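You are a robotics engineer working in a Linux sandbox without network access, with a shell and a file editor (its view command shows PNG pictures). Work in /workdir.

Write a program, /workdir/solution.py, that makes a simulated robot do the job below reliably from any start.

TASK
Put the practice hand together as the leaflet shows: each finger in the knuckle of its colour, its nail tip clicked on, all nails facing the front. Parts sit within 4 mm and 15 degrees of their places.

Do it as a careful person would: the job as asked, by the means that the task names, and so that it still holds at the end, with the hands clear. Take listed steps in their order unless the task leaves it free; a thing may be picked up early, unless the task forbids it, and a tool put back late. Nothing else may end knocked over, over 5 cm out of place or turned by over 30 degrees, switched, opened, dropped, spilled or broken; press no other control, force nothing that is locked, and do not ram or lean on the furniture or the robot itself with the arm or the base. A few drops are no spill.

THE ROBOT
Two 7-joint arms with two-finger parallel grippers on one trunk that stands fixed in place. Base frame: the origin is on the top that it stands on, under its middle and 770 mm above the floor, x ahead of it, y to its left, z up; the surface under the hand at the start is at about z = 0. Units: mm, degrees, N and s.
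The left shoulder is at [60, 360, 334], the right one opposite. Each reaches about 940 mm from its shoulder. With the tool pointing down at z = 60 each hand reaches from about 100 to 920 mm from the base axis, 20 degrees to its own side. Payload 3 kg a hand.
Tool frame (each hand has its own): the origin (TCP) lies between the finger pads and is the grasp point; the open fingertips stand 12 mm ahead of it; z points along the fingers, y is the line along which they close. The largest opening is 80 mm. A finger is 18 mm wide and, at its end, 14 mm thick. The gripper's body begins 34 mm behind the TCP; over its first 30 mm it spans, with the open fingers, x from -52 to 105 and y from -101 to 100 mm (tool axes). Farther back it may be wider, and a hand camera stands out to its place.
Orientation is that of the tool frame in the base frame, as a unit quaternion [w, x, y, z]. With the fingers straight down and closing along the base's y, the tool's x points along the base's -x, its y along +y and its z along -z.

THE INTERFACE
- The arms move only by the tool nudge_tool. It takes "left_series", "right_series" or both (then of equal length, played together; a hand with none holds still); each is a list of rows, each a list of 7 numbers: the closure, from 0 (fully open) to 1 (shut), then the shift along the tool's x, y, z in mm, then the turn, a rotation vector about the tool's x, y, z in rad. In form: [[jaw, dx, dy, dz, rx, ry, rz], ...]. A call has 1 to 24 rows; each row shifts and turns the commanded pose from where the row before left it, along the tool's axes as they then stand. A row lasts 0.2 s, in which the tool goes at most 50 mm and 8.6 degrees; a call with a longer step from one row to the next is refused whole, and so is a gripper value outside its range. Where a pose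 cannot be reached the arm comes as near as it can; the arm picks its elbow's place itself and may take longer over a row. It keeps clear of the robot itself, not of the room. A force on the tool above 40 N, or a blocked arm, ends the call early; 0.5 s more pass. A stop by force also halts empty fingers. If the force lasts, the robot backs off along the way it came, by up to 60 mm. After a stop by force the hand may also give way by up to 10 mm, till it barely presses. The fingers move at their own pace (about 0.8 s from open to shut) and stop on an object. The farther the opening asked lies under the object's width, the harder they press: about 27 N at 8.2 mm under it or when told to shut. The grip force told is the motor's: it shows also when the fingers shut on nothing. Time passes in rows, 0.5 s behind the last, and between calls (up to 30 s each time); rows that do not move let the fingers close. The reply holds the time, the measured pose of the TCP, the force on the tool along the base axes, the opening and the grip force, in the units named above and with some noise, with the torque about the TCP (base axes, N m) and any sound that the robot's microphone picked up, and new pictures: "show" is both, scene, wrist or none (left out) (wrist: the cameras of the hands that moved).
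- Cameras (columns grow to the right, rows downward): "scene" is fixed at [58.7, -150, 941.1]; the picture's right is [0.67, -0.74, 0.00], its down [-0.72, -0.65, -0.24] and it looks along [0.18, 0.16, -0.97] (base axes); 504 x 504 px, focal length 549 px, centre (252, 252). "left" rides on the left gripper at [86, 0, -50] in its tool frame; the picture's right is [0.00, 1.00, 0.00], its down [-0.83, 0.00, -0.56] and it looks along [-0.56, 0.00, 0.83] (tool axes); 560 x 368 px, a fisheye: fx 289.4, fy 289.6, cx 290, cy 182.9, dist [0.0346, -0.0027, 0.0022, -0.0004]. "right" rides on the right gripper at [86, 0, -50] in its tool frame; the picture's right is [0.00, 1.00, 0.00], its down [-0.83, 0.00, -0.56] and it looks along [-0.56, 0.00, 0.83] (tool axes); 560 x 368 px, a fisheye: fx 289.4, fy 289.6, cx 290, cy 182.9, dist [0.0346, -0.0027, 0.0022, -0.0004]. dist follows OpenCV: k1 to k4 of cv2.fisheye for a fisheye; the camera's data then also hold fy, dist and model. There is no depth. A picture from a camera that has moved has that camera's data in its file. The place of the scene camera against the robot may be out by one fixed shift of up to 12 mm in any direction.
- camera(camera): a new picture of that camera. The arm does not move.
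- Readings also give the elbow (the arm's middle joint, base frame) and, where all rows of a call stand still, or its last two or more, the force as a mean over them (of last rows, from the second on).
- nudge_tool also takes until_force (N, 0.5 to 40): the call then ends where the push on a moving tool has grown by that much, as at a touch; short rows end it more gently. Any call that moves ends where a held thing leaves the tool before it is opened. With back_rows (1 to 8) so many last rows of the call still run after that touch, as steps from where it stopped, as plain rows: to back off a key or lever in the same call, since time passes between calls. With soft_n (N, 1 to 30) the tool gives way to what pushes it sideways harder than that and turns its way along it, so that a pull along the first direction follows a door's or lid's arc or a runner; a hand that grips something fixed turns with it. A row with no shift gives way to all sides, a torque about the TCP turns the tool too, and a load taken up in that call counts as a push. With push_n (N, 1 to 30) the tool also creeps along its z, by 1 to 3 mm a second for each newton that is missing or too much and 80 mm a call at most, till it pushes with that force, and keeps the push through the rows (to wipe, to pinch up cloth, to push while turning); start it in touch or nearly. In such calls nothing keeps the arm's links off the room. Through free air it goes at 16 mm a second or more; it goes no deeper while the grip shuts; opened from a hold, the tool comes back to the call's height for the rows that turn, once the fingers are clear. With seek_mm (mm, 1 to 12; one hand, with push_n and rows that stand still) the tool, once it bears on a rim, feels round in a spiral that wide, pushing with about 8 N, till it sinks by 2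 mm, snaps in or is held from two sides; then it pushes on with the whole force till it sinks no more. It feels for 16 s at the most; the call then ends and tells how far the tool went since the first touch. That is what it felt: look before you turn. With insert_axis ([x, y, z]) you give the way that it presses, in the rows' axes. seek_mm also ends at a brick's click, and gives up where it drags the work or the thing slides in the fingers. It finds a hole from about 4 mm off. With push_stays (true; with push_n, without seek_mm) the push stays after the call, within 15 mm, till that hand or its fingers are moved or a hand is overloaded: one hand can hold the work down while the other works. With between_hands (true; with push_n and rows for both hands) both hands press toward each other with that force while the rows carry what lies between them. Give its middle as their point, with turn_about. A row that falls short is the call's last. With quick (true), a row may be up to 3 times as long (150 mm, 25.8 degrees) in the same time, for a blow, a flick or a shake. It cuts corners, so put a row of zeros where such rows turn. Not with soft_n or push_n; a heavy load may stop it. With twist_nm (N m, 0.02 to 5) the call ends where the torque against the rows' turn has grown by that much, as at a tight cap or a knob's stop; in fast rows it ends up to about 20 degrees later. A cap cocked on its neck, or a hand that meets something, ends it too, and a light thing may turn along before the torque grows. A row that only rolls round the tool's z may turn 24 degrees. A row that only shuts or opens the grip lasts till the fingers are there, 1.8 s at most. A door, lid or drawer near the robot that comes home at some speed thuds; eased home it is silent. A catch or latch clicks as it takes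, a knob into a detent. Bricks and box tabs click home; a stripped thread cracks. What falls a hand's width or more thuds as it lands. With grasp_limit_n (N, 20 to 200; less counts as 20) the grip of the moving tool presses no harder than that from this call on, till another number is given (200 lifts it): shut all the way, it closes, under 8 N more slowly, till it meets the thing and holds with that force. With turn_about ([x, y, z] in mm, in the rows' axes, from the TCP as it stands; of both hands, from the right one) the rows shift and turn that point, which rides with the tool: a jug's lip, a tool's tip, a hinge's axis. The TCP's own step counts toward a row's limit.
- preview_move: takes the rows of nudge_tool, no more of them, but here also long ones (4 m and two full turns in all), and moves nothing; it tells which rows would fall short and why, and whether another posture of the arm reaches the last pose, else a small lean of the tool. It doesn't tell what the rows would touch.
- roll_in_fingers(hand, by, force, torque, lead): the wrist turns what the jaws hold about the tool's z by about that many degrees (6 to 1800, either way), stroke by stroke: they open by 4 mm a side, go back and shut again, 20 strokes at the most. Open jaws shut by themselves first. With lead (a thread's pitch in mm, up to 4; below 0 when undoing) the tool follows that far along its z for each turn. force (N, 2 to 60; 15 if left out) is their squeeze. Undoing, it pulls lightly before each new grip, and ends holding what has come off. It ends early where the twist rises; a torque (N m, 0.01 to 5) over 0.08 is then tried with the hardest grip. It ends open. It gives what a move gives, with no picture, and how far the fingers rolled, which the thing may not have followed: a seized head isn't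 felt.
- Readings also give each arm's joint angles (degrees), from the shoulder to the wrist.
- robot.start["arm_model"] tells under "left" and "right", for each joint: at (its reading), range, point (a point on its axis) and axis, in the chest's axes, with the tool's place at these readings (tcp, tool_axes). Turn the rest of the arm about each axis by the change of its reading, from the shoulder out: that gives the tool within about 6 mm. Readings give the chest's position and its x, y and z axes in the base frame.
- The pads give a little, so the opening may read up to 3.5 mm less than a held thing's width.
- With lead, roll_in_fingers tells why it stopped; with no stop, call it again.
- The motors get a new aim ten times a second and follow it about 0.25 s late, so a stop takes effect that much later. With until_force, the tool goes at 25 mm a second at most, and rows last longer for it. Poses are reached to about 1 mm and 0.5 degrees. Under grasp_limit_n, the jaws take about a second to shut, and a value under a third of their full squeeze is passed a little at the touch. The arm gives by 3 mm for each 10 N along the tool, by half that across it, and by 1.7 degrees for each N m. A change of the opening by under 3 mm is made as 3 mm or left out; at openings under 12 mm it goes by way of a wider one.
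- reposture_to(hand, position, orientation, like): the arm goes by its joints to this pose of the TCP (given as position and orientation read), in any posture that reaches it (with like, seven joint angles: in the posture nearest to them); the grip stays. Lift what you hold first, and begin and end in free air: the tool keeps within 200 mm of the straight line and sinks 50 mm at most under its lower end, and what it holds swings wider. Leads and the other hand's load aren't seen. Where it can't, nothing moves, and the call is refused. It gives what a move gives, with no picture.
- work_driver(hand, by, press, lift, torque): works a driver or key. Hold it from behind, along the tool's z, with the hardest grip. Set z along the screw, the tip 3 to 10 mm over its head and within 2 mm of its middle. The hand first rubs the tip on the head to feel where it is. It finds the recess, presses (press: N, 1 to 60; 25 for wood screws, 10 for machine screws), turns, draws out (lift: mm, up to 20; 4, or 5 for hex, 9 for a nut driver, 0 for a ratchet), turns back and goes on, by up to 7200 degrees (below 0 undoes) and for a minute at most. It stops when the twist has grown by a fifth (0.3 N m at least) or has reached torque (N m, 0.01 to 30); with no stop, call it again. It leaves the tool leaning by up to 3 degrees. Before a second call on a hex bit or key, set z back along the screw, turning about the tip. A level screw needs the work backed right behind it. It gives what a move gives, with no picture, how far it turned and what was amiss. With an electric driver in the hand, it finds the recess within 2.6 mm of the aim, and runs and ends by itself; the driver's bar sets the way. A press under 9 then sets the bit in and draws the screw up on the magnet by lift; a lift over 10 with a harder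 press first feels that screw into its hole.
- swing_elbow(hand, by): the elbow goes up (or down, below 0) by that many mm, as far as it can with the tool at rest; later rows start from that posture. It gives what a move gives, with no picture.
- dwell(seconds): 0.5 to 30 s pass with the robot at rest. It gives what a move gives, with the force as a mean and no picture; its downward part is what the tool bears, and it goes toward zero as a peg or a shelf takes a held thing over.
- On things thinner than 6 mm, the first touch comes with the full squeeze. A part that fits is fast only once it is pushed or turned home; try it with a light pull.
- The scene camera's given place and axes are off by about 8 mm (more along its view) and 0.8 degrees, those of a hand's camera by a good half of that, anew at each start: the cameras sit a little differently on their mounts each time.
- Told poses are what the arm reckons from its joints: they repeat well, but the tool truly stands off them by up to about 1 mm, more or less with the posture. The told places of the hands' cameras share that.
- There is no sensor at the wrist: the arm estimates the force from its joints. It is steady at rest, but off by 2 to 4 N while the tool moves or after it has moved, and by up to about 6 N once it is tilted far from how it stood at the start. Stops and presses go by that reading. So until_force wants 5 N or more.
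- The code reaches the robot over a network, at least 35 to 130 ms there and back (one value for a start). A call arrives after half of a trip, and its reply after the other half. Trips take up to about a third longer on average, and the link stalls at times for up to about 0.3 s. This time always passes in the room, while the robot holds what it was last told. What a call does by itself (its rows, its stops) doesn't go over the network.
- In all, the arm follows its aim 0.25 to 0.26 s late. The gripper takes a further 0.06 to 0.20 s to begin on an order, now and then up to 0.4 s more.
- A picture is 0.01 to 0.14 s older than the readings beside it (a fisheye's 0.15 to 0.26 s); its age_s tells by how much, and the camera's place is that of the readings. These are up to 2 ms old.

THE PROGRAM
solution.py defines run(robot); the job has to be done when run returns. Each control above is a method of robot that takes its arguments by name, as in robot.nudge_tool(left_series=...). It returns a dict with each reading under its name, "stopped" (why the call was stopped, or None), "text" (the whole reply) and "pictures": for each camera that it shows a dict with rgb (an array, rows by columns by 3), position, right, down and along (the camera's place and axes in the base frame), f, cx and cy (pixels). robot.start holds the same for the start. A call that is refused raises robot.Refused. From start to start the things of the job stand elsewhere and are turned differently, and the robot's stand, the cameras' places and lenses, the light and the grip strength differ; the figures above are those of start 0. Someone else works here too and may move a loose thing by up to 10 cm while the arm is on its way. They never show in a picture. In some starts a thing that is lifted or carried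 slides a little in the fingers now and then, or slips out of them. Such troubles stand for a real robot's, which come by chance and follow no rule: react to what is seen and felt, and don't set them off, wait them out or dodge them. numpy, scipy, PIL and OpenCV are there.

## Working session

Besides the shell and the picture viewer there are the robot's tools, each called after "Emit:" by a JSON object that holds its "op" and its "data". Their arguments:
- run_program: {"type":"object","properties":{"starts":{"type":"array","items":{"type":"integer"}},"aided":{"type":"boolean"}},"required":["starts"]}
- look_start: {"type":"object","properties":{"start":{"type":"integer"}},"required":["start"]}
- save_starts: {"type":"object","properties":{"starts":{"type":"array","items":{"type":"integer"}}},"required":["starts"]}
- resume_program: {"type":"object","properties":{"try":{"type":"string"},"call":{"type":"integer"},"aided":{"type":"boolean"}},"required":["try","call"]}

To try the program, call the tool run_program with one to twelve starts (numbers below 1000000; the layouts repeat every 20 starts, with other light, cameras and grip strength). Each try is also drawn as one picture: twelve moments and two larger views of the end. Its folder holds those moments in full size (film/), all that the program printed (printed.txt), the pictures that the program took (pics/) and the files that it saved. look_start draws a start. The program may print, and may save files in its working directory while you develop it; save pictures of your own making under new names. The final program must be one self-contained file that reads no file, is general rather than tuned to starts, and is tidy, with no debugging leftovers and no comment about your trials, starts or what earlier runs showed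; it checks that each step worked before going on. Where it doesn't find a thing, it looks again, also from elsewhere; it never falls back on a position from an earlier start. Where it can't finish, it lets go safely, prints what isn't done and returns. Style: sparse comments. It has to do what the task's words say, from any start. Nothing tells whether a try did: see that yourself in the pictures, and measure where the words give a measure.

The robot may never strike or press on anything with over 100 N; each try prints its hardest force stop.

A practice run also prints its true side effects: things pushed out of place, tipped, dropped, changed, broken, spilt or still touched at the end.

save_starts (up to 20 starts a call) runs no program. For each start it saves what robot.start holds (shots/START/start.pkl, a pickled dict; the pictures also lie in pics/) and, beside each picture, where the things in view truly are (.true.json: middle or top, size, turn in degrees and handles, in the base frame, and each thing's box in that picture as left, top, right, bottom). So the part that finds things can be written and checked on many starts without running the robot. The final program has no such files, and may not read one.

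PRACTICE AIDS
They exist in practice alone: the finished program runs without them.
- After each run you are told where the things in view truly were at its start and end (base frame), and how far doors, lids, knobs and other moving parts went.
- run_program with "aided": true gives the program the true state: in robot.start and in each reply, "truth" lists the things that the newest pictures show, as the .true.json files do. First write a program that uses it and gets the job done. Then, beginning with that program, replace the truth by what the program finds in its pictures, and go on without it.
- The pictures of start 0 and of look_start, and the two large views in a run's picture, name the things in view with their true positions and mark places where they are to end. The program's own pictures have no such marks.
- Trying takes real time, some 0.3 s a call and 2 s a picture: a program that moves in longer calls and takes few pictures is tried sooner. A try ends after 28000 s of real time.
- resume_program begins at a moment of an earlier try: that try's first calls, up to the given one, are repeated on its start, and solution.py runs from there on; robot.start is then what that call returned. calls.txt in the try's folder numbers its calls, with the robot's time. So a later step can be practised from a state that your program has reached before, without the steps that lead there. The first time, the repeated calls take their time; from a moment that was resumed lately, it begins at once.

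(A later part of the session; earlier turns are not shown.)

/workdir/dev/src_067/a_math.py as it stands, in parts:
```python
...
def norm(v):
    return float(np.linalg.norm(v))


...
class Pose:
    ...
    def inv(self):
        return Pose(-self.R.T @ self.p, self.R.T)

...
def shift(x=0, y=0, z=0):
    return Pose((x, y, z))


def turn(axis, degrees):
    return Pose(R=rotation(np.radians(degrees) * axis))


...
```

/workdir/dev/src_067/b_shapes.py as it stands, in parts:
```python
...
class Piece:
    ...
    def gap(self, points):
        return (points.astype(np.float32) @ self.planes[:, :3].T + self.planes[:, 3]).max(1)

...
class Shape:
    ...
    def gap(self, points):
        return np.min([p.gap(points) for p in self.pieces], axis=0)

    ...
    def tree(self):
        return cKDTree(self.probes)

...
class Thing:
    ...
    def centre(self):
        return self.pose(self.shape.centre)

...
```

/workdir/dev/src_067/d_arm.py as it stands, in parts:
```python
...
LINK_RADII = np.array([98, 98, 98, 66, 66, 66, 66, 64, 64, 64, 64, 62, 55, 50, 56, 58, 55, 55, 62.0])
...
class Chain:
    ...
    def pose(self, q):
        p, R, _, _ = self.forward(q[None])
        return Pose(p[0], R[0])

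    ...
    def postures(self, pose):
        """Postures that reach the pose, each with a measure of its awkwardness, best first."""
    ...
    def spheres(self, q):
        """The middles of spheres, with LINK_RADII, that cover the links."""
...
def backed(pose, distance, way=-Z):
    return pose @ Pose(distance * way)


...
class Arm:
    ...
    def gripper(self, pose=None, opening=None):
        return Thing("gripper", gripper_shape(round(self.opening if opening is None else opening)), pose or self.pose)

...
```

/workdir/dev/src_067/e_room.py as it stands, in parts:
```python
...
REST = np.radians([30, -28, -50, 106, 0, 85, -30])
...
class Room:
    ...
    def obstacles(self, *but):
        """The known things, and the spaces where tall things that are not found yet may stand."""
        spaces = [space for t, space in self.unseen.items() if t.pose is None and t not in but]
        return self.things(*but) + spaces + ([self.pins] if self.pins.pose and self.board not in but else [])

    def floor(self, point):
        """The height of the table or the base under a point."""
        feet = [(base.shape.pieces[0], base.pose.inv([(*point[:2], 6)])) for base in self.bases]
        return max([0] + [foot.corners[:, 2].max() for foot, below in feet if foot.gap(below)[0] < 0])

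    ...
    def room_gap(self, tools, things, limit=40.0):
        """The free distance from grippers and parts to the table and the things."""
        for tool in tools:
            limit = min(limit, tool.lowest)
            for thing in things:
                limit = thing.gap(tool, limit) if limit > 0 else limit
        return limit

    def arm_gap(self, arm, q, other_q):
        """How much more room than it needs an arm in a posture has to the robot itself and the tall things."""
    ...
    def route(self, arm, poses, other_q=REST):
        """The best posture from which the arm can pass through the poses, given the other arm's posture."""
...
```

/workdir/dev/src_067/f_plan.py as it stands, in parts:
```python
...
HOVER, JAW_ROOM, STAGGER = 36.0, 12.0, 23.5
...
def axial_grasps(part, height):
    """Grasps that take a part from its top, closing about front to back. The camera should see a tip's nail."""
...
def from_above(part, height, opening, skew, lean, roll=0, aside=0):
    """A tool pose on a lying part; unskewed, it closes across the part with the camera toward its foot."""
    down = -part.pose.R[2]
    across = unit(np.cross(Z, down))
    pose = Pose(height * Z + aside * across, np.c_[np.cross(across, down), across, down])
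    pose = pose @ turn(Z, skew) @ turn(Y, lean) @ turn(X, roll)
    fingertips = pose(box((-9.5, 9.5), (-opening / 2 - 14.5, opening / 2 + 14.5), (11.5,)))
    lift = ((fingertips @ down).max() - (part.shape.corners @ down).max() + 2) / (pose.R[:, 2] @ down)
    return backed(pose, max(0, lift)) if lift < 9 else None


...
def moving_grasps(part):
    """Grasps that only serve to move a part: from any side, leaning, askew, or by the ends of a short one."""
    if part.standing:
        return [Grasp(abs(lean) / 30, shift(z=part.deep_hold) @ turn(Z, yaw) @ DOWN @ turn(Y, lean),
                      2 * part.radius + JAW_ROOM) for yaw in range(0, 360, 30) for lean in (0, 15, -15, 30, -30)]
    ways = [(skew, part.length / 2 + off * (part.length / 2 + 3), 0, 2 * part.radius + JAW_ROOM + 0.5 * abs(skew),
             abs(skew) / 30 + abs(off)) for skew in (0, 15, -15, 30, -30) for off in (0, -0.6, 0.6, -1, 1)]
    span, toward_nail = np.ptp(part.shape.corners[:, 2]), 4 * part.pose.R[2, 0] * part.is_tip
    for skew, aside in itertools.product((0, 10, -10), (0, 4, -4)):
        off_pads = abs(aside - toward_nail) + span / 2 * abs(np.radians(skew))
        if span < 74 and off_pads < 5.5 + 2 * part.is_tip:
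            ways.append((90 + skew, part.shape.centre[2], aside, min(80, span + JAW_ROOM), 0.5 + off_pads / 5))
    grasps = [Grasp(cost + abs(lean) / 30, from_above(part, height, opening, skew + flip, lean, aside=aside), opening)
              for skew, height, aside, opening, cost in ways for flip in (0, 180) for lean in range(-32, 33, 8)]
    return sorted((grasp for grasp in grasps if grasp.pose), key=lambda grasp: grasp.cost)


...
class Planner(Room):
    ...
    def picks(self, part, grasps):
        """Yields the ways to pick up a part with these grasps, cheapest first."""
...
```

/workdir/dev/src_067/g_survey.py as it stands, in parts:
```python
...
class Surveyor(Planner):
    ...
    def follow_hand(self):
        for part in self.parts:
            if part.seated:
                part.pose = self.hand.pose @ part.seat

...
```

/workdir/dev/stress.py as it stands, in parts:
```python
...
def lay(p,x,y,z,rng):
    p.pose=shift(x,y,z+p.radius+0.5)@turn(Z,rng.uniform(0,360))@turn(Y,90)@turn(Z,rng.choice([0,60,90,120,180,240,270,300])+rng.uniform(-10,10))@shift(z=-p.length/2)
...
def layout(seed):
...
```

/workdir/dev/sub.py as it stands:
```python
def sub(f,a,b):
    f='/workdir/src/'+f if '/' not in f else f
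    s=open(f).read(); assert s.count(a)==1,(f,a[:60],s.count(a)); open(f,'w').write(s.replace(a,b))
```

```bash
cd /workdir/dev; cat stress2.py; cat replay.py; cat e35.py; cat /workdir/runs/067_start194/pics/047_left.json; grep -n -i "left the tool" /workdir/runs/067_start194/calls.txt | head; sed -n 1,5p /workdir/runs/067_start194/calls.txt
```

```text
from stress import *
import multiprocessing as mp
def scene(seed):
    j,_=layout(seed%100); rng=np.random.default_rng(1000+seed); U=rng.uniform
    k=rng.integers(10); order=j.fingers+[j.tips[i] for i in rng.permutation(5)]
    for p in order[:k]: p.seated=True
    j.follow_hand(); p=order[k]
    while True:
        a=U(0,2*np.pi); x,y=j.hand.pose.p[:2]+U(30,150)*np.array([np.cos(a),np.sin(a)])
        lay(p,x,y,j.floor((x,y)),rng); where='free z%d'%j.floor((x,y))
        if rng.random()<0.6:
            b=j.bases[rng.choice(3,p=(0.6,0.2,0.2))]
            q=rng.integers(4); half=b.shape.pieces[0].corners.max(0)[:2][[q%2,1-q%2]]
            p.pose=b.pose@turn(Z,90*q)@shift(half[0]+p.radius+U(0.5,3),U(-1,1)*half[1],p.radius+0.5)@turn(Z,rng.choice([90,270])+rng.normal()*6)@turn(Y,90)@turn(Z,rng.choice([0,60,90,120,180,240,270,300]))@shift(z=-p.length/2)
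            where='edge of '+b.name
        if free(j,p) and norm((p.centre-j.hand.pose.p)[:2])<170 and p.centre[0]>130: return j,p,where
def can_take(j,p):
    for g in moving_grasps(p):
        for arm in j.arms:
            if j.approach(arm,p,p.pose,g,HOVER) and next(j.clearings(arm,p,g),None): return g
def one(seed):
    j,p,where=scene(seed); t0=time.time(); notes=[]; at=j.hand.pose.inv(p.centre).round(); ax=(j.hand.pose.R.T@p.pose.R[:,2]).round(1)
    for _ in range(3):
        g=can_take(j,p)
        if g: notes.append('take %.1f'%g.cost); break
        rt=j.plan_shove(p)
        if not rt: notes.append('STUCK'); break
        d=rt.poses[3].p-rt.poses[2].p; p.pose=shift(*(d-4*unit(d)))@p.pose; p.pose=shift(z=-j.clearance(p))@p.pose
        notes.append('shove %.0f z%.0f'%(norm(d)-4,rt.poses[2].p[2]))
    print(seed,p.name,where,at,ax,'%.0fs'%(time.time()-t0),notes,flush=True)
if __name__=='__main__':
    seeds=list(map(int,sys.argv[1].split(','))) if len(sys.argv)==2 else range(int(sys.argv[1]),int(sys.argv[2]))
    mp.Pool(2).map(one,seeds,1)
from lib import *
class Run:
    def __init__(s,name):
        s.dir=glob.glob(f'/workdir/runs/{name}*')[0]; s.D=pickle.load(open(s.dir+'/data.pkl','rb'))
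        r=Rb(); r.start=s.D['start']; s.job=Job(r); s.shots=s.D['shots']
    def all(s): j=s.job; return [*j.bases,j.leaflet,*j.parts]
    def by(s,n): return [t for t in s.all() if t.name==n][0]
    def world(s,W):
        j=s.job
        for t in s.all():
            t.pose=Pose(*W['things'][t.name]) if t.name in W['things'] else None
            if t in j.parts: t.seated=t.name in W['seated']
        for a,w in zip(j.arms,W['arms']):
            a.camera.pose=Pose(*w['cam']); a.camera.wood=list(w.get('wood',[])); a.q=w['q']; a.pose=a.aim=Pose(*w['pose']); a.opening=w['opening']
            a.load=w['load'] and s.by(w['load']); a.hold=w['hold'] and Pose(*w['hold']); a.first_hold=w.get('first') and Pose(*w['first'])
    def view(s,d):
        v=View.__new__(View); arm=s.job.arms[d['side']=='right']; v.camera=arm.camera; v.rgb=d['rgb']; v.cells=d['cells']; v.arm=arm
        v.pose=v.told=Pose(*d['pose']); v.contrast=v.rgb.astype(np.float32)@OPPONENT.T
        v.carried=[arm.gripper(Pose(p,R),d['opening'] if i==0 else 18) if n=='gripper' else s.by(n).at(Pose(p,R)) for i,(n,p,R,_) in enumerate(d['carried'])]
        return v
    def shot(s,k):
        S=s.shots[k]; s.world(S['world']); return S['name'] and s.by(S['name']),[s.view(d) for d in S['views']]
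    def pic(s,name,opening=32):
        """A view from a saved picture."""
        import json
        p=json.load(open(s.dir+'/pics/'+name+'.json')); p['rgb']=cv2.imread(s.dir+'/pics/'+name+'.png')[...,::-1].copy()
        arm=s.job.arms[name.endswith('right')]; keep=arm.pose,arm.opening,arm.load
        R=picture_axes(p)@arm.camera.told.R.T
        arm.pose=Pose(np.array(p['position'])-R@arm.camera.told.p,R); arm.opening=opening; arm.load=None
        v=View(p,arm); arm.pose,arm.opening,arm.load=keep; return v

FROM = ('065_start176', 76)


def SETUP(job):
    job.surveyed = True; job.locate_pins(); job.setbacks = 1; _STATE['strict'] = 7
    job.work = lambda: (job.assemble(), job.finish())
{"position": [305.1, -67.6, 326.9], "right": [-0.8655, -0.5009, -0.0014], "down": [-0.474, 0.8183, 0.3251], "along": [-0.1618, 0.282, -0.9457], "f": 289.4, "cx": 290.0, "cy": 182.9, "fy": 289.6, "dist": [0.0346, -0.0027, 0.0022, -0.0004], "model": "fisheye", "age_s": 0.195}1 1.2 s nudge_tool
2 2.5 s nudge_tool
3 3.5 s nudge_tool
4 4.5 s nudge_tool
5 6.3 s reposture_to
```

```bash
cd /workdir; cat src/c_zsearch.py; sed -n 1,220p src/d_arm.py
```

```text
# Searching the pictures for things, by the colours that their shapes would show.

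Match = namedtuple("Match", "score shares thing")
REWARD = np.array([2, 2, 3, 2, 3, 3, 3, 3, 3, 2], np.float32)
TELLING = np.array([1, 2, 0.2, 1, 2, 2, 2, 2, 2, 1])
WORK_AREA = np.stack(np.meshgrid(np.arange(60, 660, 3.0), np.arange(-660, 661, 3.0)), -1)
OUTSKIRTS = (np.abs(WORK_AREA - (325, 0)) > (235, 480)).any(-1)


class Sight:
    """A view, less what known things, other than the one sought, hide in it."""

    def __init__(self, view, things, sought=None):
        self.view, self.eye = view, view.eye
        grid = np.stack(np.meshgrid(*(np.arange(1.5, n, 4) for n in view.camera.size)), -1)
        pieces = [(piece, t.pose) for t in (*things, *view.carried) if t.name != sought for piece in t.shape.pieces]
        self.depth = view.cast(pieces, grid.reshape(-1, 2))[2].reshape(grid.shape[:2]).astype(np.float32) + 2
        self.depth[[0, -1]] = self.depth[:, [0, -1]] = 0

    def read(self, x, y, z):
        """The colour cells at points in the camera's frame, and whether the points are in sight."""
        u, v = (np.clip(w + 0.5, 0, n - 1).astype(np.int32)
                for w, n in zip(self.view.camera.pixels(x, y, z), self.view.camera.size))
        return self.view.cells[v, u], x * x + y * y + z * z < self.depth[v // 4, u // 4] ** 2


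def coverage(shape, R, p, sights, stride=1):
    """For many poses and each label: the area that shows that colour, and the area that should."""
    points, labels = shape.points[::stride].T.astype(np.float32), shape.labels[::stride]
    hits, areas = np.zeros((2, len(p), len(labels)), np.float32)
    for sight in sights:
        eye = np.einsum("nji,nj->ni", R, sight.eye.p - p) - shape.centre
        turned = (sight.eye.R.T @ R).astype(np.float32).transpose(1, 0, 2)
        cells, seen = sight.read(*(turned @ points + sight.eye.inv(p).T.astype(np.float32)[..., None]))
        nearness = (300 / np.linalg.norm(eye, axis=1, keepdims=True).clip(shape.radius * 3)) ** 2
        area = shape.shown[(eye @ SIDES.T).argmax(1), ::stride] * seen * nearness.astype(np.float32)
        hits, areas = hits + area * chances()[labels, cells], areas + area
    return [stride * a @ np.eye(OTHER + 1, dtype=np.float32)[labels] for a in (hits, areas)]


def agreement(shape, R, p, sights, stride=1):
    """For many poses: a score, and for each label the share of its area that shows that colour."""
    hits, areas = coverage(shape, R, p, sights, stride)
    score = hits @ REWARD - areas.sum(1)
    coloured = (hits[:, RED:OTHER].sum(1) + 1) / (areas[:, RED:OTHER].sum(1) + 1)
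    return score - 0.7 * areas.sum(1) * np.maximum(0, 1 - coloured / 0.25), hits / (areas + 20)


def stacked(poses):
    return np.array([pose.R for pose in poses]), np.array([pose.p for pose in poses])


def colour_fit(part, sights):
    """How much of a part's skin and of its colour the pictures bear out, from 0 to 1."""
    return agreement(part.shape, *stacked([part.pose]), sights)[1][0, [SKIN, part.digit.colour]].mean()


def nail_spin(tip, sights):
    """The spin about its axis that would fit a tip best to the colours in the pictures."""
    poses = [tip.pose @ turn(Z, spin) for spin in range(0, 360, 12)]
    return 12 * agreement(tip.shape, *stacked(poses), sights)[0].argmax()


def polished(thing, R, p, sights, jitter):
    """Improves each pose by trying small changes: shifts, turns about the vertical and about its own z."""
    shape, random, tries = thing.shape, np.random.default_rng(0), 24
    for scale in np.geomspace(1, 0.15, 10):
        change = random.normal(size=(len(p), tries, 5)) * jitter * scale
        change[:, 0] = 0
        change = change.reshape(-1, 5)
        centres = np.repeat(p + R @ shape.centre, tries, 0) + change[:, :3]
        R = turns(Z, np.radians(change[:, 3])) @ np.repeat(R, tries, 0) @ turns(Z, np.radians(change[:, 4]))
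        p = centres - R @ shape.centre
        best = agreement(shape, R, p, sights, 2)[0].reshape(-1, tries).argmax(1) + np.arange(0, len(p), tries)
        R, p = R[best], p[best]
    return [Match(score, shares, thing.at(Pose(*pose)))
            for score, shares, *pose in zip(*agreement(shape, R, p, sights), p, R)]


def search(thing, groups, sights, jitter, keep):
    """Polishes the best pose from each of the most promising groups of poses; best first."""
    found = []
    for R, p in groups:
        scores, shares = agreement(thing.shape, R, p, sights, 5)
        best = scores.argmax()
        found.append((shares[best] @ TELLING, R[best], p[best]))
    found = sorted(found, key=lambda f: -f[0])[:keep]
    if not found:
        return []
    matches = polished(thing, np.array([f[1] for f in found]), np.array([f[2] for f in found]), sights, jitter)
    return sorted(matches, key=lambda m: -m.score)


def spots(sights, labels, height, size):
    """Places at a height where a patch of that size has these labels in all pictures; the likeliest first."""
    points = np.c_[WORK_AREA.reshape(-1, 2), np.full(WORK_AREA.size // 2, height)]
    chance = chances()[labels].sum(0)
    total, count = np.zeros((2, len(points)))
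    for sight in sights:
        cells, seen = sight.read(*sight.eye.inv(points).T.astype(np.float32))
        total, count = total + seen * chance[cells], count + seen
    mean = (total / (count + 0.3)).reshape(WORK_AREA.shape[:2])
    mean = cv2.GaussianBlur(mean, (0, 0), size / 12) - 0.5 * cv2.GaussianBlur(mean, (0, 0), size / 2.5)
    peaks = (mean == cv2.dilate(mean, np.ones((size // 3 | 1,) * 2))) & (mean > 0.25)
    return points[peaks.ravel()][np.argsort(OUTSKIRTS[peaks] - mean[peaks])]


def around(radius):
    return [shift()] + [turn(Z, a) @ shift(radius) @ turn(Z, -a) for a in range(0, 360, 60)]


def stances(part, in_block):
    """The ways a part may stand, and lie, at the origin."""
    foot = 0 if part.is_tip or in_block else ROOT_PEG
    yaws, rolls = (range(0, 360, 30), (0, 60, 90, 120, 180, 240, 270, 300)) if part.is_tip else ([0], [0])
    standing = [spot @ shift(z=foot) @ turn(Z, yaw) for spot in around(3.5) for yaw in yaws]
    lying = [shift(z=part.radius + 0.3) @ turn(Z, heading) @ turn(Y, 90) @ turn(Z, roll) @ shift(z=-f * part.length)
             for heading in range(0, 360, 20) for roll in rolls for f in (0.3, 0.5, 0.7)]
    return stacked(standing), stacked(lying)


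def assign(matches):
    """The poses of the best matches by name, at most one for a place."""
    def within(a, b):
        return a.shape.gap(a.pose.inv([b.centre]))[0] < 2

    taken = {}
    for _, _, thing in sorted(matches, key=lambda m: -m.score):
        if thing.name not in taken and not any(within(thing, t) or within(t, thing) for t in taken.values()):
            taken[thing.name] = thing
    return {name: thing.pose for name, thing in taken.items()}


def find_bases(things, views):
    sights = [Sight(view, []) for view in views]
    R, p = stacked([spot @ turn(Z, yaw) for spot in around(14) for yaw in range(0, 360, 12)])
    groups = [(R, p + spot * (1, 1, 0)) for spot in spots(sights, [DARK, SKIN], 15, 100)[:7]]
    matches = [match for thing in things for match in search(thing, groups, sights, (6, 6, 0, 6, 0), 4)]
    return assign([match for match in matches if match.shares[DARK] > 0.55])


def find_leaflet(leaflet, views, others):
    """Tells the leaflet by the lower part of its print and the table before it."""
    sheet = [(x, y, z) for x in (-210, 210) for y, z in ((0, 0), (60, 119), (9, 0))]
    foot = Thing(leaflet.name, Shape([Piece(OTHER, sheet, leaflet.shape.pieces[0].marks),
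                                      Piece(WOOD, box((-210, 210), (-40, 0), (0, 0.5)))], 15))
    groups = [stacked([shift(x, y) @ turn(Z, yaw) for x in range(340, 700, 15) for y in range(-320, 321, 25)])
              for yaw in range(-130, -49, 8)]
    matches = search(foot, groups, [Sight(view, others) for view in views], (12, 30, 0, 6, 0), 4)
    return assign([match for match in matches if min(match.shares[[DARK, OTHER]]) > 0.4])


def find_parts(parts, views, others, bases):
    """Looks for loose parts on the table and on the bases."""
    def gap(thing, points, height):
        return thing.shape.gap(thing.pose.inv(points * (1, 1, 0) + height * Z))

    sights = [Sight(view, others) for view in views]
    places = []
    for base, height in [(None, 9), (None, 27)] + [(base, 9) for base in bases]:
        top = base.shape.pieces[0].corners[:, 2].max() if base else 0
        found = spots(sights, [SKIN, RED, YELLOW, GREEN, BLUE, PURPLE], top + height, 16)
        found = found[np.min([gap(thing, found, top + 6) for thing in others], axis=0) > 1]
        found = found[gap(base, found, 6) < 6] if base else found
        places += [(np.r_[spot[:2], top], int(top > HAND_BASE)) for spot in found[:20]]
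    matches = []
    for part in parts:
        ways = [stances(part, False), stances(part, True)]
        groups = [(R, p + spot) for spot, in_block in places for R, p in ways[in_block]]
        matches += [match for match in search(part, groups, sights, (2.5, 2.5, 0.7, 10, 15), 9)
                    if match.shares[SKIN] > max(0.25, 0.6 - match.shares[part.digit.colour])
                    and match.shares[part.digit.colour] > 0.08
                    and all(base.shape.gap(base.pose.inv([match.thing.centre]))[0] > 3 for base in bases)]
    return assign(matches)

# Arms: kinematics and moves.

DOWN = turn(Y, 180)
JOINT_MARGIN = np.radians([8, 6, 8, 5, 10, 8, 10])
LINK_RADII = np.array([98, 98, 98, 66, 66, 66, 66, 64, 64, 64, 64, 62, 55, 50, 56, 58, 55, 55, 62.0])
TRUNK_LINKS, FOREARM = 6, 12


class Trouble(Exception):
    """A step did not go as planned."""


class Chain:
    """The joints of one arm. Postures come in rows, many at a time."""

    def __init__(self, start, side):
        model = start["arm_model"][side]
        chest = Pose(start["chest position"], np.array(start["chest axes"]).T)
        self.zero, self.limits = np.radians(model["at"]), np.radians(model["range"])
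        self.points, self.axes = chest(model["point"]), unit(model["axis"]) @ chest.R.T
        self.tool = chest @ Pose(model["tcp"], Rotation.from_matrix(np.array(model["tool_axes"]).T).as_matrix())
        self.shoulder = self.points[1]

    def forward(self, q):
        R, t = np.tile(np.eye(3), (len(q), 1, 1)), np.zeros((len(q), 3))
        points, axes = [], []
        for i in range(7):
            points.append(R @ self.points[i] + t)
            axes.append(R @ self.axes[i])
            R = R @ turns(self.axes[i], q[:, i] - self.zero[i])
            t = points[-1] - R @ self.points[i]
        return R @ self.tool.p + t, R @ self.tool.R, np.stack(points, 1), np.stack(axes, 1)

    def pose(self, q):
        p, R, _, _ = self.forward(q[None])
        return Pose(p[0], R[0])

    def converge(self, pose, q, rounds, elbow=None):
        """Damped least squares from the postures q; tells which of them arrive."""
        q = q.copy()
        for _ in range(rounds):
            p, R, points, axes = self.forward(q)
            error = np.c_[(pose.p - p) / 300, Rotation.from_matrix(pose.R @ R.transpose(0, 2, 1)).as_rotvec()]
            J = np.concatenate([np.cross(axes, p[:, None] - points) / 300, axes], axis=2)
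            arrived = np.linalg.norm(error, axis=1) < 2e-3
            if elbow is not None:
                pull = np.cross(axes, points[:, 3:4] - points) * (np.arange(7) < 3)[:, None]
                J, error = np.concatenate([J, pull / 2000], axis=2), np.c_[error, (elbow - points[:, 3]) / 2000]
            elif arrived.all():
                break
            step = np.linalg.solve(J @ J.transpose(0, 2, 1) + 2e-4 * np.eye(7), J @ error[..., None])[..., 0]
            q += step / np.maximum(1, np.abs(step).max(1, keepdims=True) / 0.4)
            q[:, :6] = np.clip(q[:, :6], self.limits[:6, 0], self.limits[:6, 1])
        return q, arrived

    def slack(self, q):
        return (np.minimum(q - self.limits[:, 0], self.limits[:, 1] - q) - JOINT_MARGIN).min(-1)

    def postures(self, pose):
        """Postures that reach the pose, each with a measure of its awkwardness, best first."""
        reach = pose((0, 0, -207)) - self.shoulder
        side = unit(np.cross(Z, reach))
        up = unit(np.cross(reach, side))
        swing, twist = np.radians(list(itertools.product((0, -20, 20, -40, 40, -60, 60), (0, -100, 100)))).T
        elbow = self.shoulder + 0.4 * reach + 300 * (np.outer(np.cos(swing), up) + np.outer(np.sin(swing), side))
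        q = np.tile([np.arctan2(reach[1], reach[0]) * self.axes[0, 2], -0.3, 0, 2.1, 0, 1.1, 0], (len(swing), 1))
        q[:, 4] = twist
        q, arrived = self.converge(pose, self.converge(pose, q, 22, elbow)[0], 8)
        middle = self.limits[6].mean()
        q[:, 6] = (q[:, 6] - middle + np.pi) % (2 * np.pi) - np.pi + middle
        cost = np.abs(swing) + 0.3 * np.abs(q[:, 2]) + 0.3 * np.abs(q[:, 4]) + 4 * np.maximum(0, 0.2 - self.slack(q))
        found = []
        for i in np.argsort(cost):
            if arrived[i] and self.slack(q[i]) > 0 and all(np.abs(q[i] - other).max() > 0.1 for _, other in found):
                found.append((cost[i], q[i]))
        return found

    def follow(self, q, poses):
        """The postures that straight moves through the poses lead to, or None."""
        path, least = [], min(0, self.slack(q)) - 0.02
        for pose in poses:
            q, arrived = self.converge(pose, q.reshape(1, 7), 8)
            if not arrived[0] or self.slack(q[0]) < least:
                return None
            path.append(q[0])
        return path

    def spheres(self, q):
        """The middles of spheres, with LINK_RADII, that cover the links."""
        p, R, points, axes = (a[0] for a in self.forward(q[None]))
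        shoulder, upper, elbow, wrist = points[1:5]
        along = axes[4] * np.sign(axes[4] @ (wrist - elbow))
        inward = axes[5] * -np.sign(shoulder[1])
        return np.array(
            [shoulder - h * Z for h in (294, 244, 199, 110)]
            + [shoulder + s * axes[1] for s in (-58, 58)]
            + [shoulder + f * (upper - shoulder) for f in (0.4, 0.75)]
            + [elbow + s * axes[3] for s in (-55, 55)]
            + [wrist - d * along + s * inward for d, s in ((370, 0), (270, 0), (180, 45), (90, 75), (0, 75), (0, 0))]
            + [p - d * R[:, 2] for d in (240, 190, 140)])


def backed(pose, distance, way=-Z):
    return pose @ Pose(distance * way)


def between(a, b, step=25.0, degrees=8.0):
    """Poses along the straight move from a to b, ending with b."""
    d = a.step_to(b)
    n = int(np.ceil(max(1e-6, norm(d[:3]) / step, np.degrees(norm(d[3:])) / degrees)))
    return [a.nudged(d * k / n) for k in range(1, n + 1)]


class Arm:
    def __init__(self, robot, side):
        self.robot, self.side = robot, side
        self.chain = Chain(robot.start, side)
        self.load = self.hold = None
        self.read(robot.start)
        self.aim, self.jaw = self.pose, 1 - self.opening / 80
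        self.camera = Camera(robot.start["pictures"][side], self.pose)

    def read(self, reply):
        w, x, y, z = reply[self.side + "_orientation"]
        self.pose = Pose(reply[self.side + "_position"], Rotation.from_quat([x, y, z, w]).as_matrix())
        self.q = np.radians(reply[self.side + "_joint angles"])
        self.opening = reply[self.side + "_opening"]
        self._force = np.array(reply[self.side + "_force"])
        self.stopped, self.text = reply["stopped"], reply["text"]
        if self.load and (self.opening < self.load.radius or "left the tool" in str(self.stopped)):
            lost, self.load, self.aim = self.load, None, self.pose
            lost.pose = None
            raise Trouble(f"the {lost.name} slipped out")

    @property
    def overhang(self):
        return self.hold(self.load.shape.corners)[:, 2].max() if self.load else 0

    def gripper(self, pose=None, opening=None):
        return Thing("gripper", gripper_shape(round(self.opening if opening is None else opening)), pose or self.pose)

    def tools(self, pose):
        """The gripper and its load, at a pose."""
        return [self.gripper(pose)] + ([self.load.at(pose @ self.hold)] if self.load else [])

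    def play(self, rows, **options):
        rows = [[float(np.clip(self.jaw, 0, 1)), *map(float, row)] for row in rows]
        try:
            self.read(self.robot.nudge_tool(**{self.side + "_series": rows}, **options))
        except self.robot.Refused as refusal:
            raise Trouble(f"the {self.side} arm cannot move so: {refusal}")

    def line(self, goal, step=45.0, settle=1, **options):
        """Moves straight to the goal; tells whether it got there without a stop."""
        poses = [self.aim] + between(self.aim, goal, step) + [goal] * settle
        for i in range(0, len(poses) - 1, 24):
            leg = poses[i:i + 25]
            self.play([a.step_to(b) for a, b in zip(leg, leg[1:])], **options)
            if "lies on the row's line" in self.text:
                way = unit(goal.p - leg[0].p)
                self.aim = Pose(leg[0].p + way * (way @ (self.pose.p - leg[0].p)), goal.R)
                return False
            if self.stopped or "out of reach" in self.text:
                self.aim = self.pose
                return False
            self.aim = leg[-1]
        return True

    def go(self, goal, step=45.0, **options):
        if self.line(goal, step, **options):
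            if norm(self.pose.p - goal.p) < 6:
                return
            self.aim = self.pose
        raise Trouble(f"the {self.side} arm was stopped: {self.stopped or 'out of reach'}")

    def line_up(self, goal, distances, point=np.zeros(3), way=-Z):
        """Nears the goal from one way, taking out the sideways miss of a point of the tool. Returns the aim."""
        aim = goal
        for distance in distances:
            self.go(backed(aim, distance, way), 5, settle=0, until_force=15)
            miss = point - (goal.inv @ self.pose)(point)
            aim = aim @ Pose((miss - way * (way @ miss)) / 2)
            dbg('  step', self.pose.step_to(goal) * (1, 1, 1, 57, 57, 57), miss[:2])
        return aim

    def seek(self, axis):
        """Feels for the hole with a peg on its rim. It presses nearly straight down, lest the work slide away."""
        self.play(np.zeros((2, 6)), push_n=9, seek_mm=2.5, insert_axis=unit(axis - 2.5 * self.pose.R[2]).tolist())
        self.aim = self.pose

    def swing(self, q, goal):
        """Moves by the joints, in halves where the whole is refused; tells whether it ends in the posture q."""
        x, y, z, w = Rotation.from_matrix(goal.R).as_quat().tolist()
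        dbg('  swing', np.degrees(q).round(), np.degrees(q - self.q).round())
        try:
            self.read(self.robot.reposture_to(hand=self.side, position=goal.p.tolist(), orientation=[w, x, y, z],
                                              like=np.degrees(q).tolist()))
        except self.robot.Refused as refusal:
            dbg('  !refused', np.degrees(q).round(), np.degrees(q - self.q).round())
            if np.abs(q - self.q).max() < 0.25:
                raise Trouble(f"the {self.side} arm cannot move so: {refusal}")
            half = (self.q + q) / 2
            return self.swing(half, self.chain.pose(half)) and self.swing(q, goal)
        self.aim = self.pose if self.stopped else goal
        if self.stopped:
            raise Trouble(f"the {self.side} arm was stopped: {self.stopped}")
        dbg('  swung' if np.abs(q - self.q).max() < 0.35 else '  !wild', np.degrees(self.q - q).round())
        return np.abs(q - self.q).max() < 0.5

    def jaws(self, opening):
        self.jaw = 1 - opening / 80
        self.play(np.zeros((2, 6)))

    def look(self):
        self.play(np.zeros((1, 6)))
        if norm(self.pose.p - self.aim.p) > 1.5:
            self.aim = self.pose
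        return View(self.robot.camera(camera=self.side)["pictures"][self.side], self)
```

```bash
cd /workdir/dev; cat stress.py | head -60; cat > t140.py <<'E'
from stress2 import *
j,_=layout(14)
for p in j.parts: p.seated=True
j.follow_hand(); p=j.tips[0]; p.seated=False
print(j.hand.pose.p, j.board.pose.p)
for xy in [(118,-265),(130,-260),(150,-265),(118,-230)]:
    p.pose=shift(*xy,0.4)@turn(Z,-54+90)
    t=time.time(); a=list(itertools.islice(j.picks(p,axial_grasps(p,p.deep_hold)),3)); m=list(itertools.islice(j.picks(p,moving_grasps(p)),3))
    print(xy,[(x.route.arm.side,round(x.cost,1)) for x in a],[(x.route.arm.side,round(x.cost,1)) for x in m],time.time()-t)
E
python3 t140.py
```

```text
from replay import *
def lay(p,x,y,z,rng):
    p.pose=shift(x,y,z+p.radius+0.5)@turn(Z,rng.uniform(0,360))@turn(Y,90)@turn(Z,rng.choice([0,60,90,120,180,240,270,300])+rng.uniform(-10,10))@shift(z=-p.length/2)
def free(j,p): return all(t.gap(p,3)>-0.3 for t in j.obstacles(p)) and all(norm(p.centre[:2]-a.chain.shoulder[:2])>125 for a in j.arms)
def layout(seed):
    rng=np.random.default_rng(seed)
    r=Run('034_start56'); j=r.job; r.shot(0)
    for a in j.arms: a.q=REST.copy(); a.pose=a.aim=a.chain.pose(REST); a.opening=32
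    j.locate_pins(); j.board.pose=j.pins.pose
    U=rng.uniform
    while True:
        j.hand.pose=shift(U(228,340),U(-36,36))@turn(Z,U(-180,180))
        new=shift(U(275,330),U(218,242))@turn(Z,U(-105,-75))
        old=spun_like(j.block.pose,Pose(R=j.block.pose.R))
        if (new.inv@old).angle>90: old=old@turn(Z,180)
        for f in j.fingers: f.pose=new@old.inv@f.pose
        j.block.pose=new
        j.board.pose=j.pins.pose=shift(U(236,297),U(-258,-210))@turn(Z,U(-108,-64))
        if min(j.hand.gap(j.block),j.hand.gap(j.board))>15: break
    c=j.leaflet.centre; yaw=np.degrees(np.arctan2(j.leaflet.pose.R[1,0],j.leaflet.pose.R[0,0]))
    while True:
        j.leaflet.pose=shift(U(527,650),U(-172,-40))@turn(Z,U(-108,-72))@shift(*-j.leaflet.shape.centre[:2])
        if min(j.leaflet.gap(b) for b in j.bases)>25: break
    order={'ring':0,'index':1,'little':2,'thumb':3,'middle':4}; yaws={'thumb':-15,'index':10,'middle':22,'ring':-8,'little':14}
    for t in j.tips: t.pose=j.board.pose@shift(*PINS[order[t.digit.name]])@turn(Z,yaws[t.digit.name])
    for t in rng.permutation(j.tips)[:rng.integers(0,4)]:
        foot=t.pose.p
        while True:
            lay(t,foot[0]+U(-28,28),foot[1]+U(-28,28),12,rng)
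            if free(j,t) and j.board.shape.gap(j.board.pose.inv([t.centre*(1,1,0)+(0,0,6)]))[0]<-5: break
    th=j.fingers[4]; mode=rng.integers(3)
    while mode:
        a=U(0,360); d=U(85,165); x,y=j.block.pose.p[:2]+d*np.array([np.cos(np.radians(a)),np.sin(np.radians(a))])
        if mode==1: lay(th,x,y,0,rng)
        else: th.pose=shift(x,y,ROOT_PEG+0.3)@turn(Z,U(0,360))
        if free(j,th) and min(b.gap(th) for b in j.bases)>10: break
    p=j.parts[rng.integers(10)]; dropped=None
    if rng.random()<0.7:
        dropped=p
        while True:
            x,y=U(150,480),U(-380,380); z=max([0]+[b.shape.pieces[0].corners[:,2].max() for b in j.bases if b.shape.pieces[0].gap(b.pose.inv([(x,y,6)]))[0]<0])
            lay(p,x,y,z,rng)
            if free(j,p): break
        if seed>=100 and z==0 and rng.random()<0.5:
            b=min(j.bases,key=lambda b:b.shape.pieces[0].gap(b.pose.inv([p.centre*(1,1,0)+(0,0,6)]))[0]); old=p.pose
            for _ in range(200):
                k=rng.integers(4); half=b.shape.pieces[0].corners.max(0)[:2][[k%2,1-k%2]]
                p.pose=b.pose@turn(Z,90*k)@shift(half[0]+p.radius+U(0.5,3),U(-1,1)*half[1],p.radius+0.5)@turn(Z,rng.choice([90,270]))@turn(Y,90)@turn(Z,rng.choice([0,60,90,120,180,240,270,300]))@shift(z=-p.length/2)
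                if free(j,p): dropped=p.at(p.pose); dropped.name+=' at edge of '+b.name; break
            else: p.pose=old
    return j,dropped
def reach(j,route,load=None,hold=None):
    arm=route.arm; arm.load,arm.hold=load,hold
    try: j.joint_path(arm,route.q); ok=True
    except Trouble: ok=False
    arm.load=None
    return ok
def simulate(seed):
    j,dropped=layout(seed); notes=[]; t0=time.time(); moved=0
    while True:
[321.07 -10.01   0.  ] [ 282.5  -223.62    0.  ]
(118, -265) [] [] 2.310425043106079
(130, -260) [] [] 2.2233171463012695
(150, -265) [] [] 2.2339744567871094
(118, -230) [] [('left', np.float64(2.9))] 2.325516939163208
```

```bash
cd /workdir/dev; nproc; cat > t141.py <<'E'
from stress2 import *
def one(a):
    x,y=a
    j,_=layout(14)
    for p in j.parts: p.seated=True
    j.follow_hand(); p=j.tips[0]; p.seated=False
    rng=np.random.default_rng(abs(x*1000+y))
    p.pose=shift(x,y,j.floor((x,y))+0.4)
    if not all(t.gap(p,3)>-0.3 for t in j.obstacles(p)) or min(norm(p.centre[:2]-a.chain.shoulder[:2]) for a in j.arms)<100 or norm(p.centre[:2])<60: return '   '
    s='S' if next(j.picks(p,moving_grasps(p)),None) else '.'
    for _ in range(2):
        lay(p,x,y,j.floor((x,y)),rng)
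        s+='L' if next(j.picks(p,moving_grasps(p)),None) else '.'
    return s
if __name__=='__main__':
    xs=range(200,59,-20); ys=range(-60,-461,-40)
    R=mp.Pool(2).map(one,[(x,y) for x in xs for y in ys],1)
    print('    ',*['%4d'%y for y in ys])
    for i,x in enumerate(xs): print('%4d'%x,*['%4s'%r for r in R[i*len(ys):(i+1)*len(ys)]])
E
time timeout 560 python3 t141.py
```

```text
2
real	9m20.011s
user	0m0.261s
sys	0m0.024s
```

```bash
cd /workdir/dev; pkill -f t141.py; cat > t141.py <<'E'
from stress2 import *
def one(a):
    x,y=a; t0=time.time()
    j,_=layout(14)
    for p in j.parts: p.seated=True
    j.follow_hand(); p=j.tips[0]; p.seated=False
    rng=np.random.default_rng(abs(x*1000+y))
    p.pose=shift(x,y,j.floor((x,y))+0.4)
    if not all(t.gap(p,3)>-0.3 for t in j.obstacles(p)) or min(norm(p.centre[:2]-a.chain.shoulder[:2]) for a in j.arms)<100 or norm(p.centre[:2])<60: return '   '
    s='S' if next(j.picks(p,moving_grasps(p)),None) else '.'
    lay(p,x,y,j.floor((x,y)),rng)
    s+='L' if next(j.picks(p,moving_grasps(p)),None) else '.'
    print(x,y,s,'%.0fs'%(time.time()-t0),flush=True)
    return s
if __name__=='__main__':
    xs=(190,160,130,100); ys=range(-70,-461,-60)
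    R=mp.Pool(2).map(one,[(x,y) for x in xs for y in ys],1)
    print('    ',*['%4d'%y for y in ys])
    for i,x in enumerate(xs): print('%4d'%x,*['%4s'%r for r in R[i*len(ys):(i+1)*len(ys)]])
E
time timeout 500 python3 t141.py | tail -36
```

```text
190 -130 SL 1s
190 -190 SL 1s
190 -70 SL 3s
190 -250 SL 2s
190 -310 .L 11s
190 -370 .L 16s
160 -70 SL 4s
160 -130 SL 0s
160 -190 SL 2s
190 -430 .. 15s
160 -250 SL 7s
160 -310 .. 21s
160 -370 .. 19s
130 -70 SL 8s
160 -430 .. 16s
130 -190 SL 5s
130 -130 SL 11s
100 -70 SL 12s
130 -250 .. 18s
100 -130 SL 9s
100 -190 SL 23s
100 -250 .. 23s
      -70 -130 -190 -250 -310 -370 -430
 190   SL   SL   SL   SL   .L   .L   ..
 160   SL   SL   SL   SL   ..   ..   ..
 130   SL   SL   SL   ..               
 100   SL   SL   SL   ..               
real	1m55.881s
user	3m46.031s
sys	0m0.638s
```

```bash
cd /workdir/dev; cat > /tmp/p.py <<'E'
from sub import sub
sub('f_plan.py','''                      2 * part.radius + JAW_ROOM) for yaw in range(0, 360, 30) for lean in (0, 15, -15, 30, -30)]''',
'''                      2 * part.radius + JAW_ROOM) for yaw in range(0, 360, 20) for lean in range(-45, 46, 15)]''')
sub('f_plan.py','for flip in (0, 180) for lean in range(-32, 33, 8)]','for flip in (0, 180) for lean in range(-48, 49, 8)]')
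sub('f_plan.py','if lift < 9 else None','if lift < 9 + 4 * (abs(lean) > 35) else None')
E
PYTHONPATH=. python3 /tmp/p.py; sed -i 's/xs=(190,160,130,100); ys=range(-70,-461,-60)/xs=(190,160,130,100); ys=range(-250,-461,-60)/' t141.py; time timeout 500 python3 t141.py | tail -5; python3 t140.py; grep -n "def gripper_shape" -A22 ../src/b_shapes.py
```

```text
     -250 -310 -370 -430
 190   SL   SL   .L   SL
 160   SL   ..   ..   .L
 130   .L               
 100   ..               
[321.07 -10.01   0.  ] [ 282.5  -223.62    0.  ]
(118, -265) [] [] 4.406510353088379
(130, -260) [] [] 4.273104429244995
(150, -265) [] [] 4.018408536911011
(118, -230) [] [('left', np.float64(2.9)), ('left', np.float64(3.1)), ('left', np.float64(3.4))] 4.482595443725586
234:def gripper_shape(opening):
235-    half = opening / 2
236-    pieces = [Piece(OTHER, np.vstack([box((-x, x), (-y, y), (z,)) for x, y, z in
237-                                    ((14, 98, -33), (25, 103, -70), (32, 103, -112))])),
238-              Piece(OTHER, box((-53, -25), (-19, 19), (-86, -44)))]
239-    camera = [(73, -59), (90, -46), (112, -74), (93, -90), (25, -102), (25, -85)]
240-    pieces.append(Piece(OTHER, [(x, y, z) for x, z in camera for y in (-15, 15)]))
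241-    for s in (-1, 1):
242-        pieces.append(Piece(OTHER, box((-9.5, 9.5), (s * half, s * (half + 14.5)), (-8.5, 11.5))))
243-        pieces.append(Piece(OTHER, np.vstack([box((-10, 10), (s * (half + 8), s * (half + 16)), (-7,)),
244-                                            box((-12, 12), (s * (half + 13), s * (half + 29)), (-34, -24))])))
245-    return Shape(pieces, 8)
246-
real	1m54.279s
user	3m19.081s
sys	0m0.478s
```

```bash
cd /workdir/dev; cat > t142.py <<'E'
from stress2 import *
import collections
j,_=layout(14)
for p in j.parts: p.seated=True
j.follow_hand(); p=j.tips[0]; p.seated=False
print([a.chain.shoulder for a in j.arms], j.board.pose.p)
arm=j.arms[0]
for xy in [(150,-265),(190,-370),(118,-265)]:
    p.pose=shift(*xy,0.4)@turn(Z,36)
    rows=[]
    for g in moving_grasps(p):
        tool=p.pose@g.pose
        rg=j.room_gap([arm.gripper(tool,g.opening),arm.gripper(backed(tool,36),g.opening)],j.obstacles(p),8)
        po=arm.chain.postures(tool)
        ag=max([j.arm_gap(arm,q,REST) for _,q in po[:8]],default=-99)
        gr=arm.gripper(tool,40); balls=np.c_[j.arms[1].chain.spheres(REST),LINK_RADII]
        gg=(gr.shape.tree.query(gr.pose.inv(balls[:,:3]))[0]-balls[:,3])
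        rows.append((round(min(rg,ag),1),round(rg,1),round(ag,1),round(gg.min()-10,1),gg.argmin(),tool.R[:,2].round(2).tolist(),tool.R[:,0].round(2).tolist()))
    print(xy); [print('  ',*r) for r in sorted(rows,reverse=True)[:5]]
E
python3 t142.py
```

```text
[array([ 60. , 360.1, 334. ]), array([  60. , -359.9,  334. ])] [ 282.5  -223.62    0.  ]
(150, -265)
   -2.6 0.2 -2.6 -2.6 1 [-0.28, -0.41, -0.87] [0.48, 0.72, -0.5]
   -2.9 0.1 -2.9 -2.9 1 [-0.4, -0.29, -0.87] [0.7, 0.51, -0.5]
   -6.9 2.7 -6.9 -6.9 1 [-0.12, -0.49, -0.87] [0.21, 0.84, -0.5]
   -7.0 -1.4 -7.0 -7.0 1 [-0.48, -0.14, -0.87] [0.83, 0.24, -0.5]
   -7.8 2.6 -7.8 -7.8 2 [-0.4, -0.59, -0.71] [-0.4, -0.59, 0.71]
(190, -370)
   0.3 2.7 0.3 0.3 1 [-0.5, 0.03, -0.87] [0.86, -0.06, -0.5]
   -5.9 2.7 -5.9 -5.9 1 [-0.48, -0.14, -0.87] [0.83, 0.24, -0.5]
   -7.8 0.2 -7.8 -7.8 1 [-0.4, -0.29, -0.87] [0.7, 0.51, -0.5]
   -8.4 2.6 -8.4 -8.4 2 [-0.57, -0.42, -0.71] [-0.57, -0.42, 0.71]
   -9.8 2.6 -9.8 -9.8 2 [-0.68, -0.19, -0.71] [-0.68, -0.19, 0.71]
(118, -265)
   -13.7 -13.7 -7.7 -7.7 0 [-0.4, -0.59, -0.71] [0.4, 0.59, -0.71]
   -13.7 -13.7 -13.6 -13.6 0 [-0.17, -0.69, -0.71] [0.17, 0.69, -0.71]
   -16.6 -13.7 -16.6 -16.6 0 [-0.57, -0.42, -0.71] [0.57, 0.42, -0.71]
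   -19.3 2.7 -19.3 -19.3 1 [-0.28, -0.41, -0.87] [0.48, 0.72, -0.5]
   -23.9 -13.7 -23.9 -23.9 0 [0.07, -0.7, -0.71] [-0.07, 0.7, -0.71]
```

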